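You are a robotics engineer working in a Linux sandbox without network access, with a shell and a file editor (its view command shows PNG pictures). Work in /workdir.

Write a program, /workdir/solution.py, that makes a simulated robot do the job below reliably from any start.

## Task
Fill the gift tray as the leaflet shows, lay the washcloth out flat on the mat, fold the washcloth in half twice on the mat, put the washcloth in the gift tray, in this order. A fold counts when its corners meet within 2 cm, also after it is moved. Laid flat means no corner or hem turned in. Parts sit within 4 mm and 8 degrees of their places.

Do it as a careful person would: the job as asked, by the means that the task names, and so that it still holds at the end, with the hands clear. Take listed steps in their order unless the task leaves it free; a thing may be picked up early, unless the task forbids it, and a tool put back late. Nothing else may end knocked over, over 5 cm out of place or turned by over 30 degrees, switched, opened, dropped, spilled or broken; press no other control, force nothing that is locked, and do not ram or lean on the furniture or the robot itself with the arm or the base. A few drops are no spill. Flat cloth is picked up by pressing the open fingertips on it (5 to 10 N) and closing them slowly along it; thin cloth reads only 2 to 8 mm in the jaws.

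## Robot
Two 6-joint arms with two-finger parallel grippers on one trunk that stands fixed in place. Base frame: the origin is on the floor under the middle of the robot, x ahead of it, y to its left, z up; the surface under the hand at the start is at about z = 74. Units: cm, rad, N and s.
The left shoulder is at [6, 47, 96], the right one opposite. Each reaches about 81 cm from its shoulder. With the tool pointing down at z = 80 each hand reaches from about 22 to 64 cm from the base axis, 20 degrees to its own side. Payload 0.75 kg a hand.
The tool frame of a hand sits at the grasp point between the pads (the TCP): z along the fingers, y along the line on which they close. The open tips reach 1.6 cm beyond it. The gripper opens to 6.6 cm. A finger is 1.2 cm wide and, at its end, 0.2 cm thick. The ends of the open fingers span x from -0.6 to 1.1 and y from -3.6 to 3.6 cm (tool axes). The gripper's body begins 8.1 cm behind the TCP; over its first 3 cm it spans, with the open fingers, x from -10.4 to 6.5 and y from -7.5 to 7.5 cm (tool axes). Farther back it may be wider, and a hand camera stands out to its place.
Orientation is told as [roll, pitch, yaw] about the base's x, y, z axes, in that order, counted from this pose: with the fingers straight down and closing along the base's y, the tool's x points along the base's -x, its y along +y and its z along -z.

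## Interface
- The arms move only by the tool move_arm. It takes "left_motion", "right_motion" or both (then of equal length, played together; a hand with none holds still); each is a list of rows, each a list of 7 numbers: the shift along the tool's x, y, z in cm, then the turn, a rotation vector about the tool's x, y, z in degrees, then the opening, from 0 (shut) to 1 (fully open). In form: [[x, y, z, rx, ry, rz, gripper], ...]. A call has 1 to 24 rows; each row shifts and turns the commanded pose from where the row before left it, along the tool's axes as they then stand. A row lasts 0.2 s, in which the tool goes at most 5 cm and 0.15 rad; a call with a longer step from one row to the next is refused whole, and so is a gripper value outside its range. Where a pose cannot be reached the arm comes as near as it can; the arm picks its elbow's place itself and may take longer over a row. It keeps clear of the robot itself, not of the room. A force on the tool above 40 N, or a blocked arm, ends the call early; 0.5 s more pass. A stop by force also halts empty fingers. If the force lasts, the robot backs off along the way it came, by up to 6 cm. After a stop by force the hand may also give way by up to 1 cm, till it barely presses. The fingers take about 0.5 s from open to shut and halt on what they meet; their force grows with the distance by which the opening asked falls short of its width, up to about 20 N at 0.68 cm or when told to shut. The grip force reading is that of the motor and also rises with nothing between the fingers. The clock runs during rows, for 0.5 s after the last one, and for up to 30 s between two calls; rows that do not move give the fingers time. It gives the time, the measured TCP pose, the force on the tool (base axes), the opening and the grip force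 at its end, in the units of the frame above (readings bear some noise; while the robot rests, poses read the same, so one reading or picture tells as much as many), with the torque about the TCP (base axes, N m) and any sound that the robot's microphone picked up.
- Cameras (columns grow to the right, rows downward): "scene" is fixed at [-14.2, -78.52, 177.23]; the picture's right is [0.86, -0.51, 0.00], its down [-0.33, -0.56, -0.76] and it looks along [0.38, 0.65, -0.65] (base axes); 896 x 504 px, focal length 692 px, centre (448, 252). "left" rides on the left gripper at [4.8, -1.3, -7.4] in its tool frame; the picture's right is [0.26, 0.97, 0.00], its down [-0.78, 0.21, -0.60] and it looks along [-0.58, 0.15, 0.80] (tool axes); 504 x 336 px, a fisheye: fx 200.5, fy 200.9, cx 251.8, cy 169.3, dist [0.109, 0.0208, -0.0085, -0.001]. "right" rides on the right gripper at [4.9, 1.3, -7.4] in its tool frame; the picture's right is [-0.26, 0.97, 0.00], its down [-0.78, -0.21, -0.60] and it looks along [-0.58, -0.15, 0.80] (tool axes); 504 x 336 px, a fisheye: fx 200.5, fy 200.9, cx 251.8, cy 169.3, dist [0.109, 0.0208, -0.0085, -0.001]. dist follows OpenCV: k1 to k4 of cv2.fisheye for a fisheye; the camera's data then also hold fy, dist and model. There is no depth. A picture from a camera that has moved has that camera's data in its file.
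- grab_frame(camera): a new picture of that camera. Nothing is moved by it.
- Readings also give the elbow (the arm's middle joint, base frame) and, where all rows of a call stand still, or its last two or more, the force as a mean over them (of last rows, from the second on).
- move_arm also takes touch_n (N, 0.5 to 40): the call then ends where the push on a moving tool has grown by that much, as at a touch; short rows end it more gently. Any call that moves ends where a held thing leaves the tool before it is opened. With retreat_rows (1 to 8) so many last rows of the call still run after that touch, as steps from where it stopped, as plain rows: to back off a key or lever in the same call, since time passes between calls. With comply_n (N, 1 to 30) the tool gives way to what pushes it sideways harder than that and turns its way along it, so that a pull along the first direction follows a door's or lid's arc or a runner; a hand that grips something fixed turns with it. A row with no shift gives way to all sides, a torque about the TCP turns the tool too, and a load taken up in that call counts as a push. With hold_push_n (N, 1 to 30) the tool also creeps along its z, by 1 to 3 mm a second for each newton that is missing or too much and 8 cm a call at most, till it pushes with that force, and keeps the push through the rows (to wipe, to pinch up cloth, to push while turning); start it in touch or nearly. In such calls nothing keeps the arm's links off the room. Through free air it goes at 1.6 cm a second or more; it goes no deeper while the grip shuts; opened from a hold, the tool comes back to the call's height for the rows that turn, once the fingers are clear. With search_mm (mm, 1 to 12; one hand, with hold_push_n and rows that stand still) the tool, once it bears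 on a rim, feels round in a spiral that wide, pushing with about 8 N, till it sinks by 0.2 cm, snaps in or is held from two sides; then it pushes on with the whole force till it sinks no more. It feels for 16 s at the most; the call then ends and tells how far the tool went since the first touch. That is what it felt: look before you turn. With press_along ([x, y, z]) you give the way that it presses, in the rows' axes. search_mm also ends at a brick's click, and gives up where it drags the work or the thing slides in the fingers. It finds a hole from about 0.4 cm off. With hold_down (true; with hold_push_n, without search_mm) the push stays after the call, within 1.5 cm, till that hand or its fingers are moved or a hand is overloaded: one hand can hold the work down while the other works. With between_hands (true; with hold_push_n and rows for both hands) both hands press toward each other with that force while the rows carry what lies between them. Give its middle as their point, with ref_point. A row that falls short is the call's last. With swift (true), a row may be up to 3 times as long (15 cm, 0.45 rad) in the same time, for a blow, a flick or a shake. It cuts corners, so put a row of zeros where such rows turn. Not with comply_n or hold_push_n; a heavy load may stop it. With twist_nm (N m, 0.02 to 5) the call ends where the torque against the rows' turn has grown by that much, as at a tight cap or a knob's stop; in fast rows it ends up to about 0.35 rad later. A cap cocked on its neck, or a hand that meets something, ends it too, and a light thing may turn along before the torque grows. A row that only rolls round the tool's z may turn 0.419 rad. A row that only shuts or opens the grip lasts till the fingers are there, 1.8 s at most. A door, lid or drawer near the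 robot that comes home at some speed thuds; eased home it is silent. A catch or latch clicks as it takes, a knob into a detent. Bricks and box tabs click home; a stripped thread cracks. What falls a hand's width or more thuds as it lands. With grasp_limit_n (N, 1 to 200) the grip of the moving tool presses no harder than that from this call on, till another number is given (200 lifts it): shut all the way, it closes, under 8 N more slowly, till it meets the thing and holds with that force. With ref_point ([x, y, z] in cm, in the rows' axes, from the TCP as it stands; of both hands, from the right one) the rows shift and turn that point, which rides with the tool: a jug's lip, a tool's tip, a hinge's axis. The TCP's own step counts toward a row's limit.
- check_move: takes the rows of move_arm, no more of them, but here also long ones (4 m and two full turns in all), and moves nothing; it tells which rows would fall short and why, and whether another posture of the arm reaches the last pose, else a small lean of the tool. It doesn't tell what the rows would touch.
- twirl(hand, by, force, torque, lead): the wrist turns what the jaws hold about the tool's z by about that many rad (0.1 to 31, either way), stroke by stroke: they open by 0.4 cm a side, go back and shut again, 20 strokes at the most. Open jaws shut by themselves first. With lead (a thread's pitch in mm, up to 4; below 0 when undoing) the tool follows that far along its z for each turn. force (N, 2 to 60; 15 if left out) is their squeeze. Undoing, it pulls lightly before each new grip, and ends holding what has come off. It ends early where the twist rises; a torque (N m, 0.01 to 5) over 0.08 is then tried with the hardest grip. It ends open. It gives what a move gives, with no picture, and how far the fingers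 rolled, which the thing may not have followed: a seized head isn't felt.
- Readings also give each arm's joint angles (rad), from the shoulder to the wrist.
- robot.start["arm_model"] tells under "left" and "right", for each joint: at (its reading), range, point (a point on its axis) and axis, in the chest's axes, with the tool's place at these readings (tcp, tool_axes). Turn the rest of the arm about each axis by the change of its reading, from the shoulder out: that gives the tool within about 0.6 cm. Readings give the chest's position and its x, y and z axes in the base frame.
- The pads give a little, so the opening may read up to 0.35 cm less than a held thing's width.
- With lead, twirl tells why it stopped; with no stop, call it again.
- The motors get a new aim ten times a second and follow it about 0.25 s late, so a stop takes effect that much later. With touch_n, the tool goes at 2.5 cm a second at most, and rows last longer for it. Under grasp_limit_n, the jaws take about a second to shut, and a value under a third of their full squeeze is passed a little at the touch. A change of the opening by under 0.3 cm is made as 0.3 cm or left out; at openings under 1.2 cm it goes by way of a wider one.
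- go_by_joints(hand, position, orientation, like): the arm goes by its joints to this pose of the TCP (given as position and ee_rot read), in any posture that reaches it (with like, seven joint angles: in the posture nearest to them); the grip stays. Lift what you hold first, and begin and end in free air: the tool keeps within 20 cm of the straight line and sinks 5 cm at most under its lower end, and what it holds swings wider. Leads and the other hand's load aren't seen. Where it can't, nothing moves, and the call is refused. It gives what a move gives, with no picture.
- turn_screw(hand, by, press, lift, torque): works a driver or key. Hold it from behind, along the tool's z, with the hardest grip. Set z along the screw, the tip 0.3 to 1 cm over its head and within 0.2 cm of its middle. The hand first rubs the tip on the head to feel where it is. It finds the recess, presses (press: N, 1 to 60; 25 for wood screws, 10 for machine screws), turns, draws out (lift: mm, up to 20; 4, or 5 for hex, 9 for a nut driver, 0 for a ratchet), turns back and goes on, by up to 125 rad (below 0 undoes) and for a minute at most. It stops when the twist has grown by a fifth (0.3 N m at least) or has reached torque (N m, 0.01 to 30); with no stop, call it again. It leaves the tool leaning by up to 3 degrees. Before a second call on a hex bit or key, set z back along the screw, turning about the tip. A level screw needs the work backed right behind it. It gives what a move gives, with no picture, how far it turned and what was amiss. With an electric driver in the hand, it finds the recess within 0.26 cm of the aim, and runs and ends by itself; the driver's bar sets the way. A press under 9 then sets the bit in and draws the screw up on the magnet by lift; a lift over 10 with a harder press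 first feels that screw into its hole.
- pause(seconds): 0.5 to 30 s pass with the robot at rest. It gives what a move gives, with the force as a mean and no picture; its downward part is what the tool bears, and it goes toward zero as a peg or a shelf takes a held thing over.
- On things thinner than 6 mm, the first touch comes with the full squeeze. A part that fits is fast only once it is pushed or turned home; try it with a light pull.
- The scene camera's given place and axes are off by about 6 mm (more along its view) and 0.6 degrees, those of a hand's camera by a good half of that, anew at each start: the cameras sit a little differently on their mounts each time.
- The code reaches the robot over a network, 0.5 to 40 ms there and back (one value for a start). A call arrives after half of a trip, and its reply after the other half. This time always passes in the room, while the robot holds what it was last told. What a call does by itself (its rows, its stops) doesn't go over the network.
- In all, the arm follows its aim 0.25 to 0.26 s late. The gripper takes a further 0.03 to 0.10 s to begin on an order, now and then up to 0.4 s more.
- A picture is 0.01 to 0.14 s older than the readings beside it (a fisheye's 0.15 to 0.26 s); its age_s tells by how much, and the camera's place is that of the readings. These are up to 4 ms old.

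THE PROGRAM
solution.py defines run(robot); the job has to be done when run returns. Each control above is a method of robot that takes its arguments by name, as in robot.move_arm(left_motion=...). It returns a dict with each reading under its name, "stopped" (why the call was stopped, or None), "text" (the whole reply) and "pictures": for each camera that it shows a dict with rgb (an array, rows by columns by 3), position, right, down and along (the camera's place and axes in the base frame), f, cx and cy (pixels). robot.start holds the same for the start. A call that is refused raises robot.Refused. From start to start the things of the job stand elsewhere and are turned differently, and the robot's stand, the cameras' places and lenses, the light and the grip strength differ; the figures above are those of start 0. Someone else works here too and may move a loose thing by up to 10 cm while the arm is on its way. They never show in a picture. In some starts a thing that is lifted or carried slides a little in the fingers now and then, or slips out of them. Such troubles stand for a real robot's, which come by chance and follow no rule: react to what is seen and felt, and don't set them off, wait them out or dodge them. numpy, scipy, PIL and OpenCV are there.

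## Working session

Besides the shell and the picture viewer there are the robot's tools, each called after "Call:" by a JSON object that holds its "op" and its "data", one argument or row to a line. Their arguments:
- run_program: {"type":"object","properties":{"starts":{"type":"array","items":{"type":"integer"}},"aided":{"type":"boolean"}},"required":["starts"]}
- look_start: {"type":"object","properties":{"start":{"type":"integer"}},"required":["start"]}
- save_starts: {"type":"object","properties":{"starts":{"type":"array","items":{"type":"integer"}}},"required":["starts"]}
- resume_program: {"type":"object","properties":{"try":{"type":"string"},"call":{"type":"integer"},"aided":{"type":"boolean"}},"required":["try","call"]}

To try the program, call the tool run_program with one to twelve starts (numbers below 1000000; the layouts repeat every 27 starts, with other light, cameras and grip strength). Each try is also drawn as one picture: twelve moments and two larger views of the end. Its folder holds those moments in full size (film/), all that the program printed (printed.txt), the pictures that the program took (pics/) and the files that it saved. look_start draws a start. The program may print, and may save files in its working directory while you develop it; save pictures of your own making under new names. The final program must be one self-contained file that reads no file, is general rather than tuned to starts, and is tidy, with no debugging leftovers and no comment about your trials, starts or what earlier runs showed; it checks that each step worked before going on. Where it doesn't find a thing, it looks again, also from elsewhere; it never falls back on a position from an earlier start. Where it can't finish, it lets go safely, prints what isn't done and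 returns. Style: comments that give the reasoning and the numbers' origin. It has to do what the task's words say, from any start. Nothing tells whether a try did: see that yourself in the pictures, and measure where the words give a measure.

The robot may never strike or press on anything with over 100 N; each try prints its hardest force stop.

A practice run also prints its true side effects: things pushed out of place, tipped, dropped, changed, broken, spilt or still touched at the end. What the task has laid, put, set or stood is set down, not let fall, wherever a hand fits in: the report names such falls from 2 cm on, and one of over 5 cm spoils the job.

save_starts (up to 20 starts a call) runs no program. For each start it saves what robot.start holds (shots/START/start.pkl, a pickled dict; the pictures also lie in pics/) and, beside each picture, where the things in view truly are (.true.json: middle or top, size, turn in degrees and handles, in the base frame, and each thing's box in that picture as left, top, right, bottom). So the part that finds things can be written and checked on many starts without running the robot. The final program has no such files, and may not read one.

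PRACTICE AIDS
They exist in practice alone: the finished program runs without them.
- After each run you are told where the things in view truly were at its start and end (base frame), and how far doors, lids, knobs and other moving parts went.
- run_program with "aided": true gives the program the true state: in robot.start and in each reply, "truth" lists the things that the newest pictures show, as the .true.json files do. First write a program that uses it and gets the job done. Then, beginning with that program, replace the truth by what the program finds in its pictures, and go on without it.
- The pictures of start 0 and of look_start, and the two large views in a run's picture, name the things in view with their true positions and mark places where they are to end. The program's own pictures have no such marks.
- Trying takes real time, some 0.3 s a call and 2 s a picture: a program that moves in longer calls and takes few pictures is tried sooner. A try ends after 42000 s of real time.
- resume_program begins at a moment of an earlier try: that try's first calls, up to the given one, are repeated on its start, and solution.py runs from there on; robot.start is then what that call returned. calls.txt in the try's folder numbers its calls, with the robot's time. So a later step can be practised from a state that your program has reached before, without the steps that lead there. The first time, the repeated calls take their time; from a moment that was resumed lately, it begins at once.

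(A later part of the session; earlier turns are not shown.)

```bash
cd /workdir && cat src/e_bench.py
```

```text
# ---------------------------------------------------------------------------
# Looking for things, moving among them, taking them and setting them down
# ---------------------------------------------------------------------------

def hand_solids(width, margin):
    """Fingers and body of a hand; the camera stands out at the body's front."""
    return finger_solids(width, margin) + [
        box_solid((-10.4 - margin, -7.5 - margin, -25), (6.5 + margin, 7.5 + margin, -8.1 + margin)),
        box_solid((2, -3.5, -12), (7.0 + margin, 3.5, -6.5 + margin))]


def inside(points, solids):
    return np.any([(points @ solid[:, :3].T <= solid[:, 3]).all(-1) for solid in solids], axis=0)


def backed(M, distance):
    return M @ pose((0, 0, -distance))


class Grip:
    """A way to hold a thing: a point between the fingertips in its frame, the
    direction (yaw) in which the jaws close, what they then read and how far they open
    before, and a tilt about the line of closing."""

    def __init__(self, point, closing, width, opening, tilt=0.0):
        R = rot(np.radians(tilt) * heading(closing)) @ spin(closing - 90) @ DOWN_AXES
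        self.tool = pose(point - R @ TIPS, R)
        self.width, self.opening, self.cost = width, opening, 0.0


# For each shape, best first: the height of the fingertips above its foot, the
# direction of closing, its width there and the opening. In its place the insert
# stands 1.1 cm above the rim, and the gifts have neighbours along x, but for the
# soap, which has the card along y. The tips end 1.3 cm or more above the insert.
GRIPS = {INSERT: [(2.2, 90, 5.8, 6.6)], REST: [(0.9, 90, 3.2, 5.0)],
         CARD: [(3.4, 90, 0.25, 3.0), (4.6, 0, 6.0, 6.6)], SOAP: [(2.9, 0, 6.0, 6.6), (2.9, 90, 2.2, 4.2)],
         CANDLE: [(2.9, 90, 4.2, 6.2)], BOTTLE: [(3.3, 90, 3.2, 5.2)], BALM: [(3.6, 90, 1.7, 3.8)]}


def grips(shape, places):
    """The grips with level jaws and fingers from above at all of a thing's places,
    the most upright first. Past 50 degrees the hand's body would touch the table."""
    # An insert that has fallen among the gifts may have to be taken off its middle.
    offsets = (0, 4, -4) if shape is INSERT and places[0][2, 3] > MAT_TOP + 0.25 else (0,)
    kinds, found = [(pose((x, 0, height)), *kind) for x in offsets for height, *kind in GRIPS[shape]], []
    if shape is SOAP:   # lying flat, it can also be taken by its top and its foot
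        kinds.append((pose(shape.middle, rot([0, np.pi / 2, 0])), 0, shape.size[2], 6.2))
    elif not shape.period and min(map(lean_of, places)) > 45:   # a drum may have rolled up to a wall
        height, closing, width, _ = GRIPS[shape][0]
        kinds += [(pose((0, 0, height + along)), closing, width, width + 0.9) for along in (0, -1.3, 1.3, -2.2)]
    for rank, (frame, closing, width, opening) in enumerate(kinds):
        # On a thing that lies, the tips reach past its middle as far as the table allows.
        room = (places[0] @ frame)[2, 3] - apply(places[0], shape.points)[:, 2].min()
        for flip, tilt in itertools.product((0, 180), range(-90, 91, 5)):
            grip = Grip(np.zeros(3), closing + flip, width, opening, tilt)
            lean = lean_of(places[0] @ frame @ grip.tool)
            bite = min(0.9, room - 0.15 - np.sin(np.radians(lean))) * (lean_of(places[0]) > 45)
            grip.tool = frame @ backed(grip.tool, -max(0.0, bite))
            tools = [place @ grip.tool for place in places]
            grip.cost = max(map(lean_of, tools)) / 10 + 10 * rank
            if all(M[2, 2] < 0 and lean_of(M) <= 51 and abs(M[2, 1]) < 0.4 for M in tools):
                found.append(grip)
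    return sorted(found, key=lambda grip: grip.cost)


# The arm strays by 2 to 3 mm even on a short way, and the seats leave 1.5 to 2 mm
# in all. So a part comes in tilted and short of its seat: its low side dips in,
# meets the far wall and draws the light tray along, till the high side drops in too.
# The slopes along x and y (degrees) are about two thirds of those that would jam.
ENTRY_SLOPES = {INSERT: (3, 4.5), CARD: (6, 12), SOAP: (7, 7), CANDLE: (10, 10), BOTTLE: (13, 13), BALM: (18, 18)}
ENTRY_SHORT, ENTRY_PAST = 0.28, 0.2


class Entry:
    """A sweep of a part over its seat in a level direction, in the axes of the seat's rim."""

    def __init__(self, shape, way, across_first=True):
        self.way = np.sign(way) if shape.period else unit(way)
        self.slope = np.radians(ENTRY_SLOPES[shape]) * self.way[:2]
        self.start = -ENTRY_SHORT * self.way
        dips = np.abs(self.slope) * shape.size[:2] / 2
        # A block goes in along one axis, is levelled that way, and then goes along the other.
        # Going across first, its long sides guide it; going across last, they square the tray to it.
        axes = np.eye(3)[[1, 0] if across_first else [0, 1]]
        self.legs = list(self.way * axes) if shape.period else [self.way]
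        self.last_shares = axes[1, :2]
        # The height of the foot's middle when it lands, and of its high side above that at the end.
        self.landing, self.dip = (dips[0] - dips[1], dips @ self.last_shares) if shape.period else (0.0, norm(dips))
        # Between the legs, the foot's height and the shares of its slopes.
        self.between = (-self.landing, (1, 1)) if across_first else (-self.dip, self.last_shares)
        self.clearance = dips[0] if shape.period else self.dip
        self.push = self.way if across_first else self.legs[-1]

    def at(self, place, z, shares=(1, 1)):
        return pose(place * (1, 1, 0) + UP * z, rot(np.cross(UP, np.r_[self.slope * shares, 0])))


# The share of a thing's edge points that a true fit has at least, where it is not 0.45.
LEAST_SHARE = {TRAY: 0.3, CARD: 0.3, INSERT: 0.55}


class Bench(Body):
    """The robot with what it knows of its table."""

    def __init__(self, robot):
        super().__init__(robot)
        self.things = {shape: Thing(shape) for shape in (TRAY, INSERT, REST, CARD, SOAP, CANDLE, BOTTLE, BALM)}
        self.mat = None
        self.cloth_points = np.zeros((0, 3))

    def known(self, *but):
        return [thing for thing in self.things.values() if thing.offset is not None and thing not in but]

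    def load(self, arm):
        return [thing for thing in self.known() if thing.rides_on(arm)]

    def busy(self, arm):
        """Whether a hand holds a thing, or up to four layers of cloth."""
        return bool(self.load(arm)) or (arm.opening == 0 and 0.12 < arm.width < 1.5)

    def floor(self, point):
        on_mat = np.abs(apply(inv(self.mat), point)[:2]).max() < MAT_HALF
        return MAT_TOP if on_mat else TABLE

    def other(self, arm):
        return self.right if arm is self.left else self.left

    def nearest(self, point):
        return self.left if point[1] > 0 else self.right

    # ---- moving

    def obstacles(self, *but):
        return np.vstack([np.zeros((0, 3))] + [thing.points for thing in self.known(*but)])

    @staticmethod
    def clashes(M, solids, points):
        """Whether solids in the tool frame would hold any of the points at the pose M."""
        return inside(apply(inv(M), points[norm(points - M[:3, 3]) < 22]), solids).any()

    def solids(self, arm, width, margin):
        """The hand and a box round each thing that it carries, in the tool frame."""
        solids = hand_solids(width, margin)
        for thing in self.load(arm):
            to_thing = inv(thing.pose) @ arm.tool
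            box = box_solid(thing.shape.low - margin, thing.shape.high + margin)
            solids.append(np.c_[box[:, :3] @ to_thing[:3, :3], box[:, 3] - box[:, :3] @ to_thing[:3, 3]])
        return solids

    def move(self, arm, *path, **options):
        arrived = super().move(arm, *path, **options)
        self.check_hold(arm)
        return arrived

    def travel(self, arm, goal, opening=None, speed=25.0):
        """Goes up, across and down to a pose. A load goes no higher than it takes to
        clear the things on the way: what slips from a low hand does not fall far."""
        self.make_way(self.other(arm), goal)
        load, start = self.load(arm), arm.tool
        solids = self.solids(arm, max(arm.width, opening or 0), 0.8)
        points = np.vstack([self.obstacles(*load), self.cloth_points])
        lowest = min(start[2, 3], goal[2, 3]) if load else TABLE + 12
        path = None
        for z in lowest + np.arange(0, 24):
            ends = [M if z <= M[2, 3] else arm.leaning(raised(M, z - M[2, 3])) for M in (start, goal)]
            joints = [arm.solve(M, WRIST_REACH + 0.7) for M in ends]
            if any(q is None for q in joints):
                continue
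            path = [M for M, plain in zip(ends, (start, goal)) if M is not plain] + [goal]
            way = [pose(ends[0][:3, 3] + share * (ends[1] - ends[0])[:3, 3],
                        arm.true(joints[0] + share * (joints[1] - joints[0]))[:3, :3])
                   for share in np.linspace(0, 1, 24)[1:-1]]
            # Under way the arm sags by up to 1.5 cm more than where it comes to rest.
            sags = [min(1.5, *(norm((M - end)[:2, 3]) / 3 for end in ends)) for M in way]
            if not any(self.clashes(raised(M, -sag), solids, points) or arm.meets_plate(M) for M, sag in zip(way, sags)):
                break
        if path is None:
            raise Lost(f"the {arm.name} hand has no way to {goal[:3, 3].round()}")
        if not self.move(arm, *path, speed=speed, opening=opening):
            raise Lost(f"the {arm.name} hand was stopped on its way")

    def parking(self, arm):
        return arm.reaching((30, arm.side * 38, 102), -arm.side * 50, 10)

    def rise(self, arm):
        """Lifts a low hand straight up, clear of all that stands on the table."""
        above = arm.leaning(raised(arm.tool, TABLE + 13 - arm.tool[2, 3]))
        if arm.tool[2, 3] < TABLE + 11.5 and arm.can(above):
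            self.move(arm, above)

    def make_way(self, arm, goal):
        """Parks an empty hand if it is within 32 cm of where the other one is going."""
        near = arm.side * (arm.tool[1, 3] - goal[1, 3]) < 32
        if near and not self.busy(arm) and norm(arm.tool[:3, 3] - self.parking(arm)[:3, 3]) > 3:
            self.rise(arm)
            self.move(arm, self.parking(arm), speed=25)

    # ---- looking

    def area(self):
        """The table within reach; it ends 2.4 cm before the mat, and 70 cm either side of its middle."""
        x, y = self.mat[:2, 3]
        return (x - MAT_HALF - 1.4, max(-72, y - 66)), (68, min(60, y + 66))

    def survey(self, turn=0.0):
        """Pictures of the whole table from three distances a side. A loaded hand stays."""
        arms = [arm for arm in self.arms if not self.busy(arm)]
        views = [self.look(arm) for arm in self.arms if arm not in arms]
        for arm in arms:
            self.rise(arm)
        for x, z, tilt in ((26, 103, 0), (37, 104, 4), (45, 102, 16)):
            paths = {arm: [arm.reaching((x, arm.side * (31 - turn / 3), z), -arm.side * turn, tilt)] for arm in arms}
            self.move_both(paths, 25, {arm: FULL_OPEN for arm in arms})
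            views += [self.look(arm) for arm in arms]
        return views

    def views_of(self, arm, point, distance):
        """Pictures of a place from two sides, for depth."""
        views = []
        for turn, ahead in ((-35, 0), (35, 14)):
            M = arm.viewing(point, distance, arm.azimuth(point) + turn, 0, ahead)
            if M is not None:
                aside = shifted(M, heading(arm.azimuth(point) + 90) * turn * distance / 130)
                self.travel(arm, aside if arm.can(aside) else M, FULL_OPEN)
                views.append(self.look(arm))
        return views

    def spot(self, thing, views, area, fallen=False):
        """Searches pictures for a thing; True if it is there."""
        floors = [TABLE + 0.25]
        insert = self.things[INSERT]
        if thing.shape in POCKETS and insert.carrier is self.things[TRAY]:
            floors += [insert.pose[2, 3] + INSERT_TOP - depth for depth in (0, POCKET_DEPTH)]
        if thing.shape is CARD:
            floors.append(TABLE + 0.9)   # in its rest
        riders = [other for other in self.known() if other.rides_on(thing)]
        last, seat = None if thing.offset is None else thing.pose, None
        host = self.things[TRAY] if thing is insert else insert
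        if thing.shape in SEATS and last is not None and host.rides_on(self.things[TRAY]) | (thing is insert):
            seat = host.pose @ SEATS[thing.shape]
            seat = seat if norm((seat - last)[:2, 3]) < 3 else None
        M = search(thing.shape, views, self.known(thing, *riders), area, floors, last, seat, fallen)
        if M is None:
            return False
        if thing.offset is not None and thing.shape.period < 360 and M[2, 2] > 0.9:
            # Of the turns that look alike, the one nearest to the last known is meant.
            change = yaw_of(thing.pose) - yaw_of(M)
            M = M @ upright(0, 0, 0, change - (wrap(change, 180) if thing.shape.period else 0))
        support = self.support(thing, M)
        if lean_of(M) > 60:   # the pictures tell the height of a lying thing less well than its floor does
            floor = support.pose[2, 3] + TRAY_FLOOR if support else self.floor(M[:3, 3])
            M = raised(M, max(0.0, floor - apply(M, thing.shape.points)[:, 2].min()))
        thing.settle(M, support)
        if thing.shape is TRAY and insert.seated:
            any(self.refit(insert, view) for view in views)
        return True

    def support(self, thing, M):
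        """The thing that another one stands in, if any."""
        for shape in (INSERT, REST, TRAY) if thing.shape in POCKETS else (TRAY,) if thing.shape is INSERT else ():
            host = self.things[shape]
            if host.offset is not None and (np.abs(apply(inv(host.pose), M[:3, 3])[:2]) < shape.size[:2] / 2).all():
                return host
        return None

    def around(self, place):
        low, high = self.area()
        return np.maximum(place[:2] - 16, low), np.minimum(place[:2] + 16, high)

    def find(self, thing, places=(), fallen=False):
        """Looks for a thing round its last place, or closely at other likely places,
        and then over the whole table, twice. Returns the pictures that show it."""
        spots = [] if thing.offset is None else [(thing.middle, 30), (thing.middle, 19)]
        for place, distance in spots + [(place, 19) for place in places]:
            place = np.r_[place[:2], TABLE + 2]
            arm = self.nearest(place)
            if self.busy(arm):   # the other hand looks across, from well away
                arm, distance = self.other(arm), distance + 22
            views = self.views_of(arm, place, distance)
            if views and self.spot(thing, views, self.around(place), fallen):
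                return views
        for turn in (0, 60):
            views = self.survey(turn)
            if self.spot(thing, views, self.area(), fallen):
                return views
        raise Trouble(f"the {thing.name} was not found")

    def refit(self, thing, view, swivels=()):
        """Corrects a thing's pose by a close picture; False if it is not about there.
        A held thing is also tried as if it had swivelled in the jaws by so many degrees."""
        if thing.shape is CARD and isinstance(thing.carrier, Thing):
            thing = thing.carrier   # seen from above, a standing card is a mere line
        held = isinstance(thing.carrier, Arm)
        spread, axes = (HELD, view.tool) if held else (ASKEW if 5 < lean_of(thing.pose) < 85 else RESTING, None)
        reaches = (5.0, 11.0, 25.0)
        if thing.shape is TRAY:
            # From close by its pale, parallel edges are mistaken for one another, and
            # the pictures that found it are better. This one only confirms them.
            spread, reaches = np.array(RESTING) / 25, (3.5,)
        fits = []
        while len(fits) < len(reaches) and not any(fit[1] > 0.75 for fit in fits):
            fits.append(fit_shape(thing.shape, thing.pose, [view], self.known(thing), reaches[len(fits)], spread, axes))
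        M, share, count = max(fits, key=lambda fit: fit[1])
        for swivel in swivels:
            guess = view.tool @ pose(R=rot([0, np.radians(swivel), 0])) @ thing.offset
            fit = fit_shape(thing.shape, guess, [view], self.known(thing), 14.0, spread, axes)
            if fit[1] > share + 0.08:
                M, share, count = fit
        say("refit", thing.name, "held" * held, to_six(inv(thing.pose) @ M) * [1, 1, 1, 57, 57, 57], round(share, 2), count)
        if share < LEAST_SHARE.get(thing.shape, 0.45) or count < 20:
            return False
        if thing.shape is INSERT and thing.seated:
            # The insert is a close fit in the tray and far easier to see, so it places both.
            tray = M @ inv(BAY)
            thing.carrier.settle(upright(*tray[:2, 3], M[2, 3] - TRAY_FLOOR, yaw_of(tray)), None)
        else:
            thing.settle(M, thing.carrier)
        return True

    # ---- taking and setting down

    def riders(self, thing):
        return [other for other in self.known() if other.rides_on(thing)]

    def top(self, thing):
        return max(other.points[:, 2].max() for other in [thing] + self.riders(thing))

    def best_grip(self, arm, thing, *places):
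        """The cheapest grip that suits all the places, or None. Leaning costs, and so
        does a wrist near the end of its roll, which leaves no room to correct."""
        points, best = self.obstacles(thing, *self.riders(thing)), None
        for grip in grips(thing.shape, places):
            tools = [place @ grip.tool for place in places]
            if best and grip.cost >= best.cost:
                break
            if not all(arm.can(M, backed(M, 4)) for M in tools):
                continue
            if any(self.clashes(M, hand_solids(grip.opening if M is tools[0] else grip.width + 0.8, 0.1), points)
                   for M in tools):
                continue
            roll = max(map(arm.roll, tools))
            grip.cost += roll / 10 + 10 * max(0.0, roll - EASY_ROLL)
            if not best or grip.cost < best.cost:
                best = grip
        return best

    def check_hold(self, arm):
        """Raises Lost if the thing in a hand has slipped out: the jaws have closed."""
        for thing in self.load(arm):
            if thing.carrier is arm and arm.width < 0.5 * thing.held_width:
                thing.settle(thing.pose, None)
                raise Lost(f"the {thing.name} slipped out of the {arm.name} hand")

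    def close_on(self, arm, thing, grip, limit=200):
        """Brings the jaws round a thing and shuts them. Returns the tool's target."""
        depth = self.top(thing) - apply(thing.pose @ grip.tool, TIPS)[2]
        self.travel(arm, arm.leaning(backed(thing.pose @ grip.tool, depth + 2.5)), grip.opening)
        # The last look comes as late as it can, for the thing may have been moved.
        if not self.refit(thing, self.look(arm)):
            raise Lost(f"the {thing.name} is no longer where it was")
        target = thing.pose @ grip.tool
        self.move(arm, backed(target, depth + 0.7), speed=10)
        self.creep(arm, backed(target, depth + 0.5), TIPS, 0.15, 2)
        arrived = self.move(arm, target, speed=3, free=False, touch_n=20)
        # Too deep a grip would bring the fingertips down on the rim of the thing's seat, or into it.
        excess = (inv(target) @ arm.tool)[2, 3]
        if arrived and (excess > 0.22 or excess < -0.4 and norm(arm.force) < 5):
            say("excess", excess)
            self.move(arm, backed(target, 0.6 * excess), speed=3, free=False, touch_n=20)
        say("take", thing.name, apply(inv(target), apply(arm.tool, TIPS)) - TIPS, arm.force)
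        if (inv(target) @ arm.tool)[2, 3] > -0.6:
            self.grip(arm, 0, limit)
            say("width", arm.width)
            # The pads give by up to 0.35 cm.
            if max(grip.width - 0.5, grip.width / 3) < arm.width < grip.width + 0.25:
                return target
            self.grip(arm, grip.opening)
        self.move(arm, backed(target, depth + 2.0), speed=10)
        raise Lost(f"the {arm.name} hand missed the {thing.name}")

    def take(self, arm, thing, goal):
        """Grips a thing so that it can be set down at the goal, and lifts it clear."""
        grip = self.best_grip(arm, thing, thing.pose, goal)
        if grip is None:
            raise Lost(f"the {arm.name} hand has no grip on the {thing.name}")
        target = self.close_on(arm, thing, grip)
        # A thing that stands in a seat must leave it straight up.
        lift = 2.4 if thing.carrier in (self.things[REST], self.things[INSERT]) else 1.5
        # Closing centres the thing between the pads, and squares it to them.
        slide = (inv(arm.tool) @ target)[:3, 3] * (1, 0, 1)
        thing.origin, thing.held_width = thing.pose, arm.width
        thing.settle(arm.tool @ pose(slide) @ inv(grip.tool), arm)
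        self.move(arm, raised(target, lift), speed=8)

    def let_go(self, arm, thing, carrier):
        """Opens the jaws by no more than neighbours allow, and backs off."""
        thing.settle(thing.pose, carrier)
        self.grip(arm, min(arm.width + 1.4, FULL_OPEN))
        self.move(arm, arm.leaning(backed(arm.tool, self.top(thing) - apply(arm.tool, TIPS)[2] + 2.5)), speed=12)

    def hover(self, arm, thing, goal):
        """Carries a thing to a pose and sees how it now sits in the jaws."""
        self.travel(arm, goal @ inv(thing.offset), speed=18)
        view = self.look(arm)
        self.check_hold(arm)
        self.refit(thing, view)
        return view

    def set_down(self, arm, thing, goal):
        self.hover(arm, thing, raised(goal, 1.5))
        self.move(arm, raised(goal, -0.25) @ inv(thing.offset), speed=6, free=False)
        say("set down", thing.name, to_six(inv(goal) @ thing.pose), arm.force)
        self.let_go(arm, thing, None)
        thing.settle(shifted(goal, (thing.pose - goal)[:3, 3] * (1, 1, 0)), None)

    def lookout(self, arm, thing, host, mouth):
        """A place near a seat's mouth from where the held thing leaves edges of the
        host in view, both lengthwise and across. Near and low places are preferred."""
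        solids, points = self.solids(arm, arm.width, 0.6), self.obstacles(thing)
        stand_in, choices = Thing(thing.shape), [(0.0, (0, 0, 7))]
        for offset in itertools.product((0, -5, 5), (4, -4, 10), (2.5, 7)):
            stand_in.settle(mouth @ pose(offset), None)
            M = stand_in.pose @ inv(thing.offset)
            if arm.can(M) and not self.clashes(M, solids, points):
                edges = visible_edges(host.shape, host.pose, arm.view.moved_to(M), self.known(host, thing) + [stand_in])
                shown = min(45, *np.abs(edges[:, 3:5]).sum(0))
                choices.append((shown - norm(offset) / 2 - 2 * offset[2], offset))
        return mouth @ pose(max(choices)[1])

    def entries(self, arm, thing, host, mouth):
        """The sweeps that the arm can make without touching the parts nearby. It
        strays most along its reach, so those that go that way come first."""
        inward = host.pose[:3, :3].T @ heading(arm.azimuth(mouth[:3, 3]) + 180) * (1, 1, 0)
        solids, points, found = hand_solids(arm.width, 0.15), self.obstacles(thing), []
        for turn in (0, 180, 90, 270):
            way = spin(turn) @ inward
            if thing.shape is INSERT:
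                way[1] = 1.0   # toward the end wall, not the small stops
            entry = Entry(thing.shape, way, thing.shape is not INSERT or thing.sweeps % 2 == 0)
            tools = [mouth @ M @ inv(thing.offset) for M in (entry.at(entry.start, 1.0), entry.at(0.4 * entry.way, -0.5))]
            if arm.can(*tools) and not any(self.clashes(M, solids, points) for M in tools):
                found.append(entry)
        return found

    def sweep(self, arm, thing, mouth, entry, depth):
        """Works a held part into its seat; True if it went all the way down."""
        def go(place, z, shares, speed=1.5):
            self.move(arm, mouth @ entry.at(place, z, shares) @ inv(thing.offset), speed=speed, free=False)
            say("sweep", np.r_[place[:2], z], to_six(inv(mouth) @ thing.pose) * [1, 1, 1, 57, 57, 57], arm.force)
            return (inv(mouth) @ thing.pose)[:3, 3]

        above = mouth @ entry.at(entry.start, entry.clearance + 0.5) @ inv(thing.offset)
        self.travel(arm, raised(above, 0.7), speed=12)
        self.move(arm, above, speed=4)
        self.creep(arm, above, thing.offset[:3, 3], 0.15, 2)
        say("way", entry.way)
        # The arm gives by 1 cm to 8 N, and a part that hangs by one end swivels in the jaws
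        # from 5 N on. So the aim lies only 3 mm below the part, and runs ahead of it
        # till friction is overcome.
        aim, shares = entry.start, (1, 1)
        foot = go(aim, entry.landing - 0.3, shares, 2)
        rim = max(0.0, foot[2] - entry.landing)
        for leg in entry.legs:
            if leg is not entry.legs[0]:
                foot = go(aim + 0.2 * entry.legs[0], rim + entry.between[0] - 0.25, entry.between[1])
                aim, shares = foot + 0.1 * entry.legs[0], entry.last_shares
            for lead in (0.3, 0.7, 1.1):
                aim = aim + leg * (ENTRY_PAST + lead - aim @ leg)
                foot = go(aim, max(foot[2] - 0.25, -0.7), shares)
                if foot @ leg > ENTRY_PAST - 0.05:
                    break
        # It keeps pushing on, tilted, till the high side is well below the rim.
        for z in (0.55, 0.85):
            aim = aim + 0.25 * entry.push
            foot = go(aim, rim - entry.dip - z, shares)
            if foot[2] < rim - entry.dip - 0.25:
                foot = go(foot, min(foot[2] - 0.3, -1.1), (0, 0), 2)
                return go(foot, -depth - 0.4, (0, 0), 3)[2] < rim + 0.45 - depth
        return False

    def tap(self, arm, card, mouth):
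        """Pictures do not tell how far the card stands out of the jaws, and it slides under a
        push. So it is touched down on the wood between its slot and the soap's pocket."""
        place = mouth @ pose((0, -0.82, 0))
        self.travel(arm, raised(place, 1.2) @ inv(card.offset), speed=12)
        self.move(arm, raised(place, -0.45) @ inv(card.offset), speed=3, free=False)
        say("tap", to_six(inv(place) @ card.pose) * [1, 1, 1, 57, 57, 57], arm.force)
        card.settle(raised(card.pose, (mouth - card.pose)[2, 3]), arm)

    def fit_in(self, arm, thing, host, seat, depth, tries):
        """Puts a held thing into its seat (a pose in the host), so deep below a rim.
        False if it would not go in; it is then still held."""
        def mouth():
            return host.pose @ raised(seat, depth)

        for _ in range(tries):
            view = self.hover(arm, thing, self.lookout(arm, thing, host, mouth()))
            if not self.refit(host, view):
                self.find(self.things[TRAY])
                self.refit(host, self.hover(arm, thing, self.lookout(arm, thing, host, mouth())))
            entries = self.entries(arm, thing, host, mouth())
            if not entries:
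                break
            if thing.shape is CARD:
                self.tap(arm, thing, mouth())
            # Each try takes another way; the insert takes each in both orders of its legs.
            entry = entries[thing.sweeps // (2 if thing.shape is INSERT else 1) % len(entries)]
            thing.sweeps += 1
            if self.sweep(arm, thing, mouth(), entry, depth):
                # The tray has come along: the seat is where the part is.
                tray = self.things[TRAY]
                tray.settle(shifted(tray.pose, (thing.pose - host.pose @ seat)[:3, 3] * (1, 1, 0)), None)
                self.let_go(arm, thing, host)
                thing.settle(host.pose @ seat, host)
                return True
            # It may have swivelled, so it comes out with room to spare and is looked at.
            height = mouth()[2, 3] + 1.0 + thing.shape.size[0] / 10 - thing.pose[2, 3]
            self.move(arm, arm.leaning(raised(arm.tool, height)), speed=6)
            self.refit(thing, self.look(arm), (-10, 10, -20, 20, -30, 30))
        return False

    def persist(self, thing, step, tries=8):
        """Runs a step on a thing; after a failed grasp it finds the thing and starts over."""
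        for _ in range(tries):
            try:
                return step()
            except MISHAPS as reason:
                self.report(reason)
                # Jaws that have shut over a pocket would grip it from inside as they open.
                for arm in self.arms:
                    if not self.busy(arm):
                        self.rise(arm)
                # It may have been moved along with what it stands in.
                tray, rest = self.things[TRAY], self.things[REST]
                if thing.rides_on(tray):
                    self.find(tray)
                sought = rest if thing.rides_on(rest) else thing
                if not isinstance(sought.carrier, Arm):
                    views = self.find(sought, fallen=True)
                    # What has fallen may have knocked the gifts over.
                    for gift in self.known(sought, *(self.things[shape] for shape in (TRAY, INSERT, REST, CARD))):
                        if gift.carrier in (tray, None) and norm(gift.middle - sought.middle) < 18:
                            self.spot(gift, views, self.around(gift.middle), fallen=True)
        raise Trouble(f"the {thing.name} could not be handled")
```

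```bash
cd /workdir && cat src/f_tray.py
```

```text
# ---------------------------------------------------------------------------
# Filling the tray
# ---------------------------------------------------------------------------

GIFTS = (SOAP, CANDLE, BOTTLE, BALM)
CLOTH_PLACE = np.array([0.0, -3.3, TRAY_FLOOR])   # the middle of the tray's free part


class Packer(Bench):
    """Steps 1 to 5 of the leaflet."""

    def __init__(self, robot):
        super().__init__(robot)
        self.rest_home = None   # where the card rest stood, once it has been moved

    def take_stock(self):
        """Calibrates the arms, and finds all the rigid things and the room that the cloth takes."""
        self.mat, views = calibrate(self)
        views = self.survey() + views
        low, high = self.area()
        tray, rest, card = (self.things[shape] for shape in (TRAY, REST, CARD))
        for shape in (TRAY, INSERT) + GIFTS:
            if not self.spot(self.things[shape], views, (low, high)):
                # From afar a bright picture may wash a gift out against the tray's floor.
                self.find(self.things[shape], apply(tray.pose, [(0, -5, 0), (0, 5, 0)]) if shape in GIFTS else ())
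        # The tray looks the same from both ends, but the gifts leave the insert's bay free.
        if np.mean([apply(inv(tray.pose), self.things[shape].middle)[1] for shape in GIFTS]) > 0:
            places = {shape: self.things[shape].pose for shape in GIFTS}
            tray.settle(tray.pose @ upright(0, 0, 0, 180), None)
            for shape, place in places.items():
                self.things[shape].settle(place, self.things[shape].carrier)
        for shape in GIFTS:
            self.face(self.things[shape], yaw_of(tray.pose))
        # The rest is of the tray's wood, so it is sought beside the tray.
        if not self.spot(rest, views, ((low[0], tray.points[:, 1].max() + 2), high)):
            self.find(rest)
        # The card stands 0.8 cm above the rest's foot, with its print (its -y) to the front.
        self.face(rest, -90)
        card.settle(rest.pose @ pose((0, 0, 0.8)), rest)
        self.cloth_points = cloth_hull(views, (low, high))

    @staticmethod
    def face(thing, yaw):
        """Of the turns of a standing thing that look alike, takes the nearest to a yaw."""
        if thing.pose[2, 2] > 0.9:
            change = yaw - yaw_of(thing.pose)
            turn = change - (wrap(change, thing.shape.period) if thing.shape.period else 0)
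            thing.settle(thing.pose @ upright(0, 0, 0, turn), thing.carrier)

    def tray_shift(self):
        """The least shift that takes the tray off the mat, leaves a hand room between the mat
        and the gifts, and brings all that is to be done in the tray within easy reach, but
        takes it no nearer to the leaflet behind the mat."""
        tray, arm = self.things[TRAY].pose, self.right
        outline = apply(tray, TRAY.edges(None)[::3, :3])
        work = apply(tray, [(-8.3, 10.2, 0), (8.3, 10.2, 0), (-5, -8, 0), (5, -8, 0)])

        def depth_behind_mat(points):
            return points[np.abs(points[:, 1] - self.mat[1, 3]) < 36, 0].max(initial=0)

        def off_mat(points):
            return np.abs(apply(inv(self.mat), points)[:, :2]).max(1).min() - MAT_HALF

        def cost(shift):
            reach = norm((work + shift - arm.shoulder)[:, :2])
            faults = [2.5 - off_mat(outline + shift), 9 - off_mat(work[:2] + shift),
                      28 - reach.min(), reach.max() - 55, 27 - (work + shift)[:, 0].min(),
                      depth_behind_mat(outline + shift) - max(56, depth_behind_mat(outline)),
                      *np.minimum(self.area()[0], outline.min(0)[:2]) - (outline + shift).min(0)[:2]]
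            return norm(shift) + 10 * np.maximum(faults, 0).sum()

        return min(level_grid((-14, -28), (12, 8), 1.0, 0.0).reshape(-1, 3), key=cost)

    def clear_mat(self):
        """Draws the tray aside by its wall, if it is in the way or out of reach."""
        tray, arm = self.things[TRAY], self.right
        shift = self.tray_shift()
        say("tray shift", shift)
        if norm(shift) < 1.5:
            return
        shift = shift + unit(shift)   # the arm trails, and the tray may turn a little
        points, way = self.obstacles(tray), tray.pose[:3, :3].T @ unit(shift)
        choices = []
        for *point, dx, dy, _ in polyline(rectangle(0, 0, 20.6, 27.0, TRAY_RIM - 1.2), 0.5):
            beside_stop = abs(point[1] - 6.9) < 2
            if beside_stop or min(10.3 - abs(point[0]), 13.5 - abs(point[1]), key=lambda gap: gap < 0.1) < 2:
                continue
            for flip in (90, 270):
                grip = Grip(np.array(point), bearing((dx, dy)) + flip, 0.6, 2.6)
                M = tray.pose @ grip.tool
                # Drawn along a line through its middle, the tray does not turn.
                cost = abs(np.cross(point, way)[2]) + 3 * (point @ way < 0) + abs(wrap(yaw_of(M) - 180)) / 200
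                choices.append((cost, len(choices), grip, M))
        for _, _, grip, M in sorted(choices):
            if arm.can(M, backed(M, 4), shifted(M, shift)) and not self.clashes(M, hand_solids(grip.opening, 0.3), points):
                break
        else:
            raise Trouble("the tray cannot be drawn off the mat")
        self.drag(arm, tray, grip, shift)
        if norm(self.tray_shift()) > 2.5:
            raise Lost("the tray is not yet clear of the mat")

    def drag(self, arm, thing, grip, shift, limit=200):
        """Draws a thing, with what it stands in, over the table."""
        target = self.close_on(arm, thing, grip, limit)
        self.move(arm, shifted(target, shift), speed=6, free=False)
        base = thing.carrier or thing
        base.settle(shifted(base.pose, (arm.tool - target)[:3, 3] * (1, 1, 0)), None)
        self.let_go(arm, thing, thing.carrier)
        self.find(base)

    def shoving(self, thing, place, way, gap):
        """The pose in which both fingertips are about to push a block across its length:
        in the insert's widest pocket, or else behind it. They lean so that the hand stays on
        the side away from the robot's plate."""
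        wall = (*POCKETS[SOAP], 0) if thing.shape is INSERT else (0, 0, 0)
        wall = apply(place, wall) + way * (1.15 if thing.shape is INSERT else -thing.shape.size[1] / 2)
        outward = way * np.sign(way[0])
        point = wall - way * (0.65 + gap) + UP * (thing.shape.size[2] - 0.9)
        return self.left.hand(point, bearing(outward), 20, bearing(-outward), TIPS)

    def shove(self, thing, goal):
        arm = self.left
        way = thing.pose[:3, 1] * np.sign(thing.pose[:3, 1] @ (goal - thing.pose)[:3, 3])
        self.travel(arm, raised(self.shoving(thing, thing.pose, way, 0.5), 4), 3.6)
        if not self.refit(thing, self.look(arm)):
            raise Lost(f"the {thing.name} is no longer where it was")
        way = thing.pose[:3, 1] * np.sign(thing.pose[:3, 1] @ way)
        start, end = self.shoving(thing, thing.pose, way, 0.5), shifted(thing.pose, (goal - thing.pose)[:3, 3] @ way * way)
        self.move(arm, raised(start, 1.6), speed=8)
        self.creep(arm, raised(start, 1.4), TIPS, 0.15, 2)
        # Fingers that land on the block's top draw it along by friction.
        self.move(arm, start, speed=2, free=False, touch_n=9)
        self.move(arm, raised(self.shoving(thing, end, way, -0.4), min(0.5, arm.tool[2, 3] - start[2, 3])), speed=5, free=False)
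        self.move(arm, shifted(arm.tool, -0.4 * way), shifted(arm.tool, 5 * UP - 0.4 * way), speed=10)
        thing.settle(end, None)
        self.find(thing)

    def free_at(self, thing, place, margin):
        """Whether a thing would stand there wholly on the table, with so much room round it."""
        points = np.vstack([self.obstacles(thing, *self.riders(thing)), self.cloth_points])
        own = apply(place, thing.shape.points[::7])
        return own[:, 0].min() > self.area()[0][0] and cdist(own[:, :2], points[:, :2]).min() > margin

    def meeting_place(self, arm, thing, stance, next_grip):
        """A free place between the arms where one of them can set a thing down in a
        stance, so that both this grip and the next are easy; None if there is none."""
        def stretch(spot):
            return max(norm(spot - side.shoulder[:2]) for side in self.arms) + 8 / (spot[0] - 26)

        found = []
        for x, y in sorted(itertools.product(range(30, 47, 4), range(-16, 9, 4)), key=stretch):
            for turn in (0, 30, -30, 60, -60, 90, -90, 120, -120, 150, -150, 180):
                place = upright(x, y, self.floor((x, y, 0)), yaw_of(thing.pose) + turn) @ stance
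                first = self.free_at(thing, place, 3.5) and self.best_grip(arm, thing, thing.pose, place)
                second = first and next_grip(place)
                if second:
                    found.append((first.cost + second.cost + abs(turn) / 300, len(found), place))
                    if found[-1][0] < 0.8:
                        return place
            if len(found) > 5:
                break
        return min(found)[2] if found else None

    def carry(self, arm, thing, goal):
        if thing.carrier is not arm:
            self.take(arm, thing, goal)
        self.set_down(arm, thing, goal)

    def within_reach(self, thing, place, outward):
        """Moves a place away from the robot till the left hand could grip a thing
        there from above, and a little more, since a pushed thing falls short."""
        grip = Grip(UP * GRIPS[thing.shape][0][0], 90, 0, 0).tool
        for step in np.arange(0, 12, 0.5):
            M = shifted(place, outward * (step - 0.8))
            if any(self.left.can(M @ upright(0, 0, 0, turn) @ grip) for turn in (0, 180)):
                break
        return shifted(place, outward * step)

    def off_plate(self, thing):
        """Gets the insert or the rest out from beside the plate, where no hand can close on it."""
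        arm, outward = self.left, thing.pose[:3, 1] * np.sign(thing.pose[0, 1])
        place = self.within_reach(thing, shifted(thing.pose, outward * 1.5), outward)
        if thing.shape is REST:
            # There is no room for the fingers behind it, but its card can be held. The grip is
            # gentle and low, or the rest would tip, and by the faces as soon as they are in reach.
            card, shift = self.things[CARD], (place - thing.pose)[:3, 3]
            options = [Grip(UP * 2.7, closing + flip, width, opening, tilt) for _, closing, width, opening in GRIPS[CARD]
                       for tilt in (0, 15, -15, 25, -25) for flip in (0, 180)]
            for grip in options:
                M = card.pose @ grip.tool
                if arm.can(shifted(M, -0.7 * outward), backed(M, 7), shifted(M, shift)):
                    return self.drag(arm, card, grip, shift, 8)
            raise Trouble("the card rest cannot be reached")
        grip = self.best_grip(arm, thing, place)
        in_the_way = self.clashes(self.shoving(thing, place, outward, 0), hand_solids(3.6, 1.5), self.obstacles(thing))
        if in_the_way or not (self.free_at(thing, place, 1.5) and grip and grip.cost < 2.5):
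            self.persist(self.things[REST], lambda: self.bring(CARD))
        if not self.best_grip(arm, thing, thing.pose):
            self.shove(thing, place)

    def stand_up(self, thing):
        """Stands a fallen gift up. The hand has to lean by 45 degrees before and after,
        so a gift that lies among other things is first laid down in the open."""
        def erect(place):
            middle = apply(place, thing.shape.middle)
            turn = rot(unit(np.cross(place[:3, 2], UP)) * np.arccos(place[2, 2]))
            return pose((*middle[:2], self.floor(middle)), turn @ place[:3, :3])

        def next_grip(place):
            return self.best_grip(self.right, thing, place, erect(place))

        if thing.carrier is not None or not next_grip(thing.pose):
            stance = max(thing.shape.stances, key=lambda M: abs(M[2, :3] @ thing.pose[2, :3]))
            if stance[2, :3] @ thing.pose[2, :3] < 0:   # it lies on the opposite side
                stance = stance @ upright(0, 0, 0, 180)
            arms = [arm for arm in (self.right, self.left) if self.best_grip(arm, thing, thing.pose)]
            place = self.meeting_place(arms[0], thing, stance, next_grip) if arms else None
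            if place is None:
                raise Lost(f"the fallen {thing.name} cannot be gripped")
            self.carry(arms[0], thing, place)
            self.find(thing)
        self.carry(self.right, thing, erect(thing.pose))
        self.find(thing)

    def bring(self, shape):
        """Passes a part on till the right hand can take it straight to its seat.
        The card cannot stand alone, so it comes in its rest."""
        thing, goal = self.things[shape], self.things[TRAY].pose @ BAY
        goal = goal if shape is INSERT else goal @ SEATS[shape]
        load = thing.carrier if thing.carrier is self.things[REST] else thing
        if shape in GIFTS and lean_of(thing.pose) > 60 and thing.carrier not in self.arms:
            self.stand_up(thing)

        def last_grip(place):
            return self.best_grip(self.right, thing, place @ inv(load.pose) @ thing.pose, goal)

        if not shape.period and thing.carrier not in self.arms:
            # A drum can be gripped from any side, and may have landed close beside another thing.
            sides = (thing.pose @ upright(0, 0, 0, turn) for turn in (0, 90, 45, -45, 20, -20, 70, -70))
            thing.settle(next(filter(last_grip, sides), thing.pose), thing.carrier)
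        grip = thing.carrier is self.right or last_grip(load.pose)
        if grip is True or grip and grip.cost < 3.5:
            return
        if load.shape is REST and self.rest_home is None:
            self.rest_home = load.pose
        for _ in range(3 if load.shape in (INSERT, REST) and load.carrier is None else 0):
            if load.pose[0, 3] < 33 and not any(self.best_grip(arm, load, load.pose) for arm in self.arms):
                self.off_plate(load)
        for arm in [load.carrier] if load.carrier in self.arms else self.arms:
            place = self.best_grip(arm, load, load.pose) and self.meeting_place(arm, load, np.eye(4), last_grip)
            if place is not None:
                return self.carry(arm, load, place)
        raise Lost(f"the {thing.name} cannot be brought within reach")

    def seated(self, shape, views):
        """Whether pictures show a part level, down in its seat and within 3 mm of its middle.
        The insert may have drawn the tray along; there is no other place within 1.2 cm
        where it could lie on the tray's floor."""
        thing, host = self.things[shape], self.things[TRAY if shape is INSERT else INSERT]
        seat = host.pose @ SEATS[shape]
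        M, share, _ = max((fit_shape(shape, seat, views, self.known(thing), reach, (0.5, 0.5, 0.3, 0.03, 0.03, 0.1))
                           for reach in (5.0, 12.0)), key=lambda fit: fit[1])
        miss = to_six(inv(seat) @ M)
        say("seated", shape.name, miss * [1, 1, 1, 57, 57, 57], round(share, 2))
        return (share > LEAST_SHARE.get(shape, 0.4) and norm(miss[:2]) < (1.2 if shape is INSERT else 0.3)
                and abs(miss[2]) < 0.45 and norm(miss[3:]) < np.radians(6))

    def pack(self, shape):
        """Takes a part with the right hand and puts it into its seat."""
        arm, thing, tray = self.right, self.things[shape], self.things[TRAY]
        host = tray if shape is INSERT else self.things[INSERT]
        for gift in (self.things[gift] for gift in GIFTS if shape is INSERT):
            # A gift that was knocked over may lie in the insert's bay.
            if lean_of(gift.pose) > 60 and gift.carrier is tray and apply(inv(tray.pose), gift.points)[:, 1].max() > 6.5:
                self.persist(gift, lambda: self.stand_up(gift))
        self.bring(shape)
        if thing.carrier is not arm:
            if shape is INSERT:
                self.find(tray)   # once it is held, the insert hides most of the tray
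            self.take(arm, thing, host.pose @ SEATS[shape])
        depth, tries = (TRAY_RIM - TRAY_FLOOR, 1) if shape is INSERT else (POCKET_DEPTH, 8 if shape is CARD else 4)
        if not self.fit_in(arm, thing, host, SEATS[shape], depth, tries):
            if shape is not CARD:   # the card cannot stand by itself
                self.set_down(arm, thing, thing.origin)
            raise Lost(f"the {thing.name} would not go into the {host.name}")
        # From above, a leaning part looks much like an upright one, so it is seen from the side too.
        views = [self.look(arm)]
        for side in (-8, 8):
            aside = arm.leaning(shifted(arm.tool, side * host.pose[:3, 1] + 2 * UP))
            if len(views) < 2 and arm.can(aside):
                self.travel(arm, aside)
                views.append(self.look(arm))
        for again in (False, True):
            if again:
                views = self.views_of(arm, thing.middle, 22)
            if host is not tray and views:
                self.refit(host, views[0])
            thing.seated = bool(views) and self.seated(shape, views)
            if thing.seated:
                self.refit(self.things[INSERT], views[0])
                return
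        raise Lost(f"the {thing.name} is not in its seat")

    def return_rest(self):
        """Puts the rest back where it stood; the last bit toward the plate it is pushed."""
        rest, home = self.things[REST], self.rest_home
        if home is not None and norm((rest.pose - home)[:2, 3]) > 6.5:
            outward = home[:3, 1] * np.sign(home[0, 1])
            self.carry(self.left, rest, self.within_reach(rest, home, outward))
        if home is not None and norm((rest.pose - home)[:2, 3]) > 2.5:
            self.shove(rest, home)

    def fill_tray(self):
        things = self.things
        self.persist(things[TRAY], self.clear_mat)
        for shape in (INSERT, CARD, SOAP):
            self.persist(things[shape], lambda: self.pack(shape))
        # The round gifts are one step of the leaflet, so one that is hemmed in may wait for the others.
        for last, shape in itertools.product((False, True), (CANDLE, BOTTLE, BALM)):
            try:
                if not things[shape].seated:
                    self.persist(things[shape], lambda: self.pack(shape), 8 if last else 4)
            except Trouble:
                if last or any(map(self.busy, self.arms)):
                    raise
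        self.persist(things[REST], self.return_rest)
```

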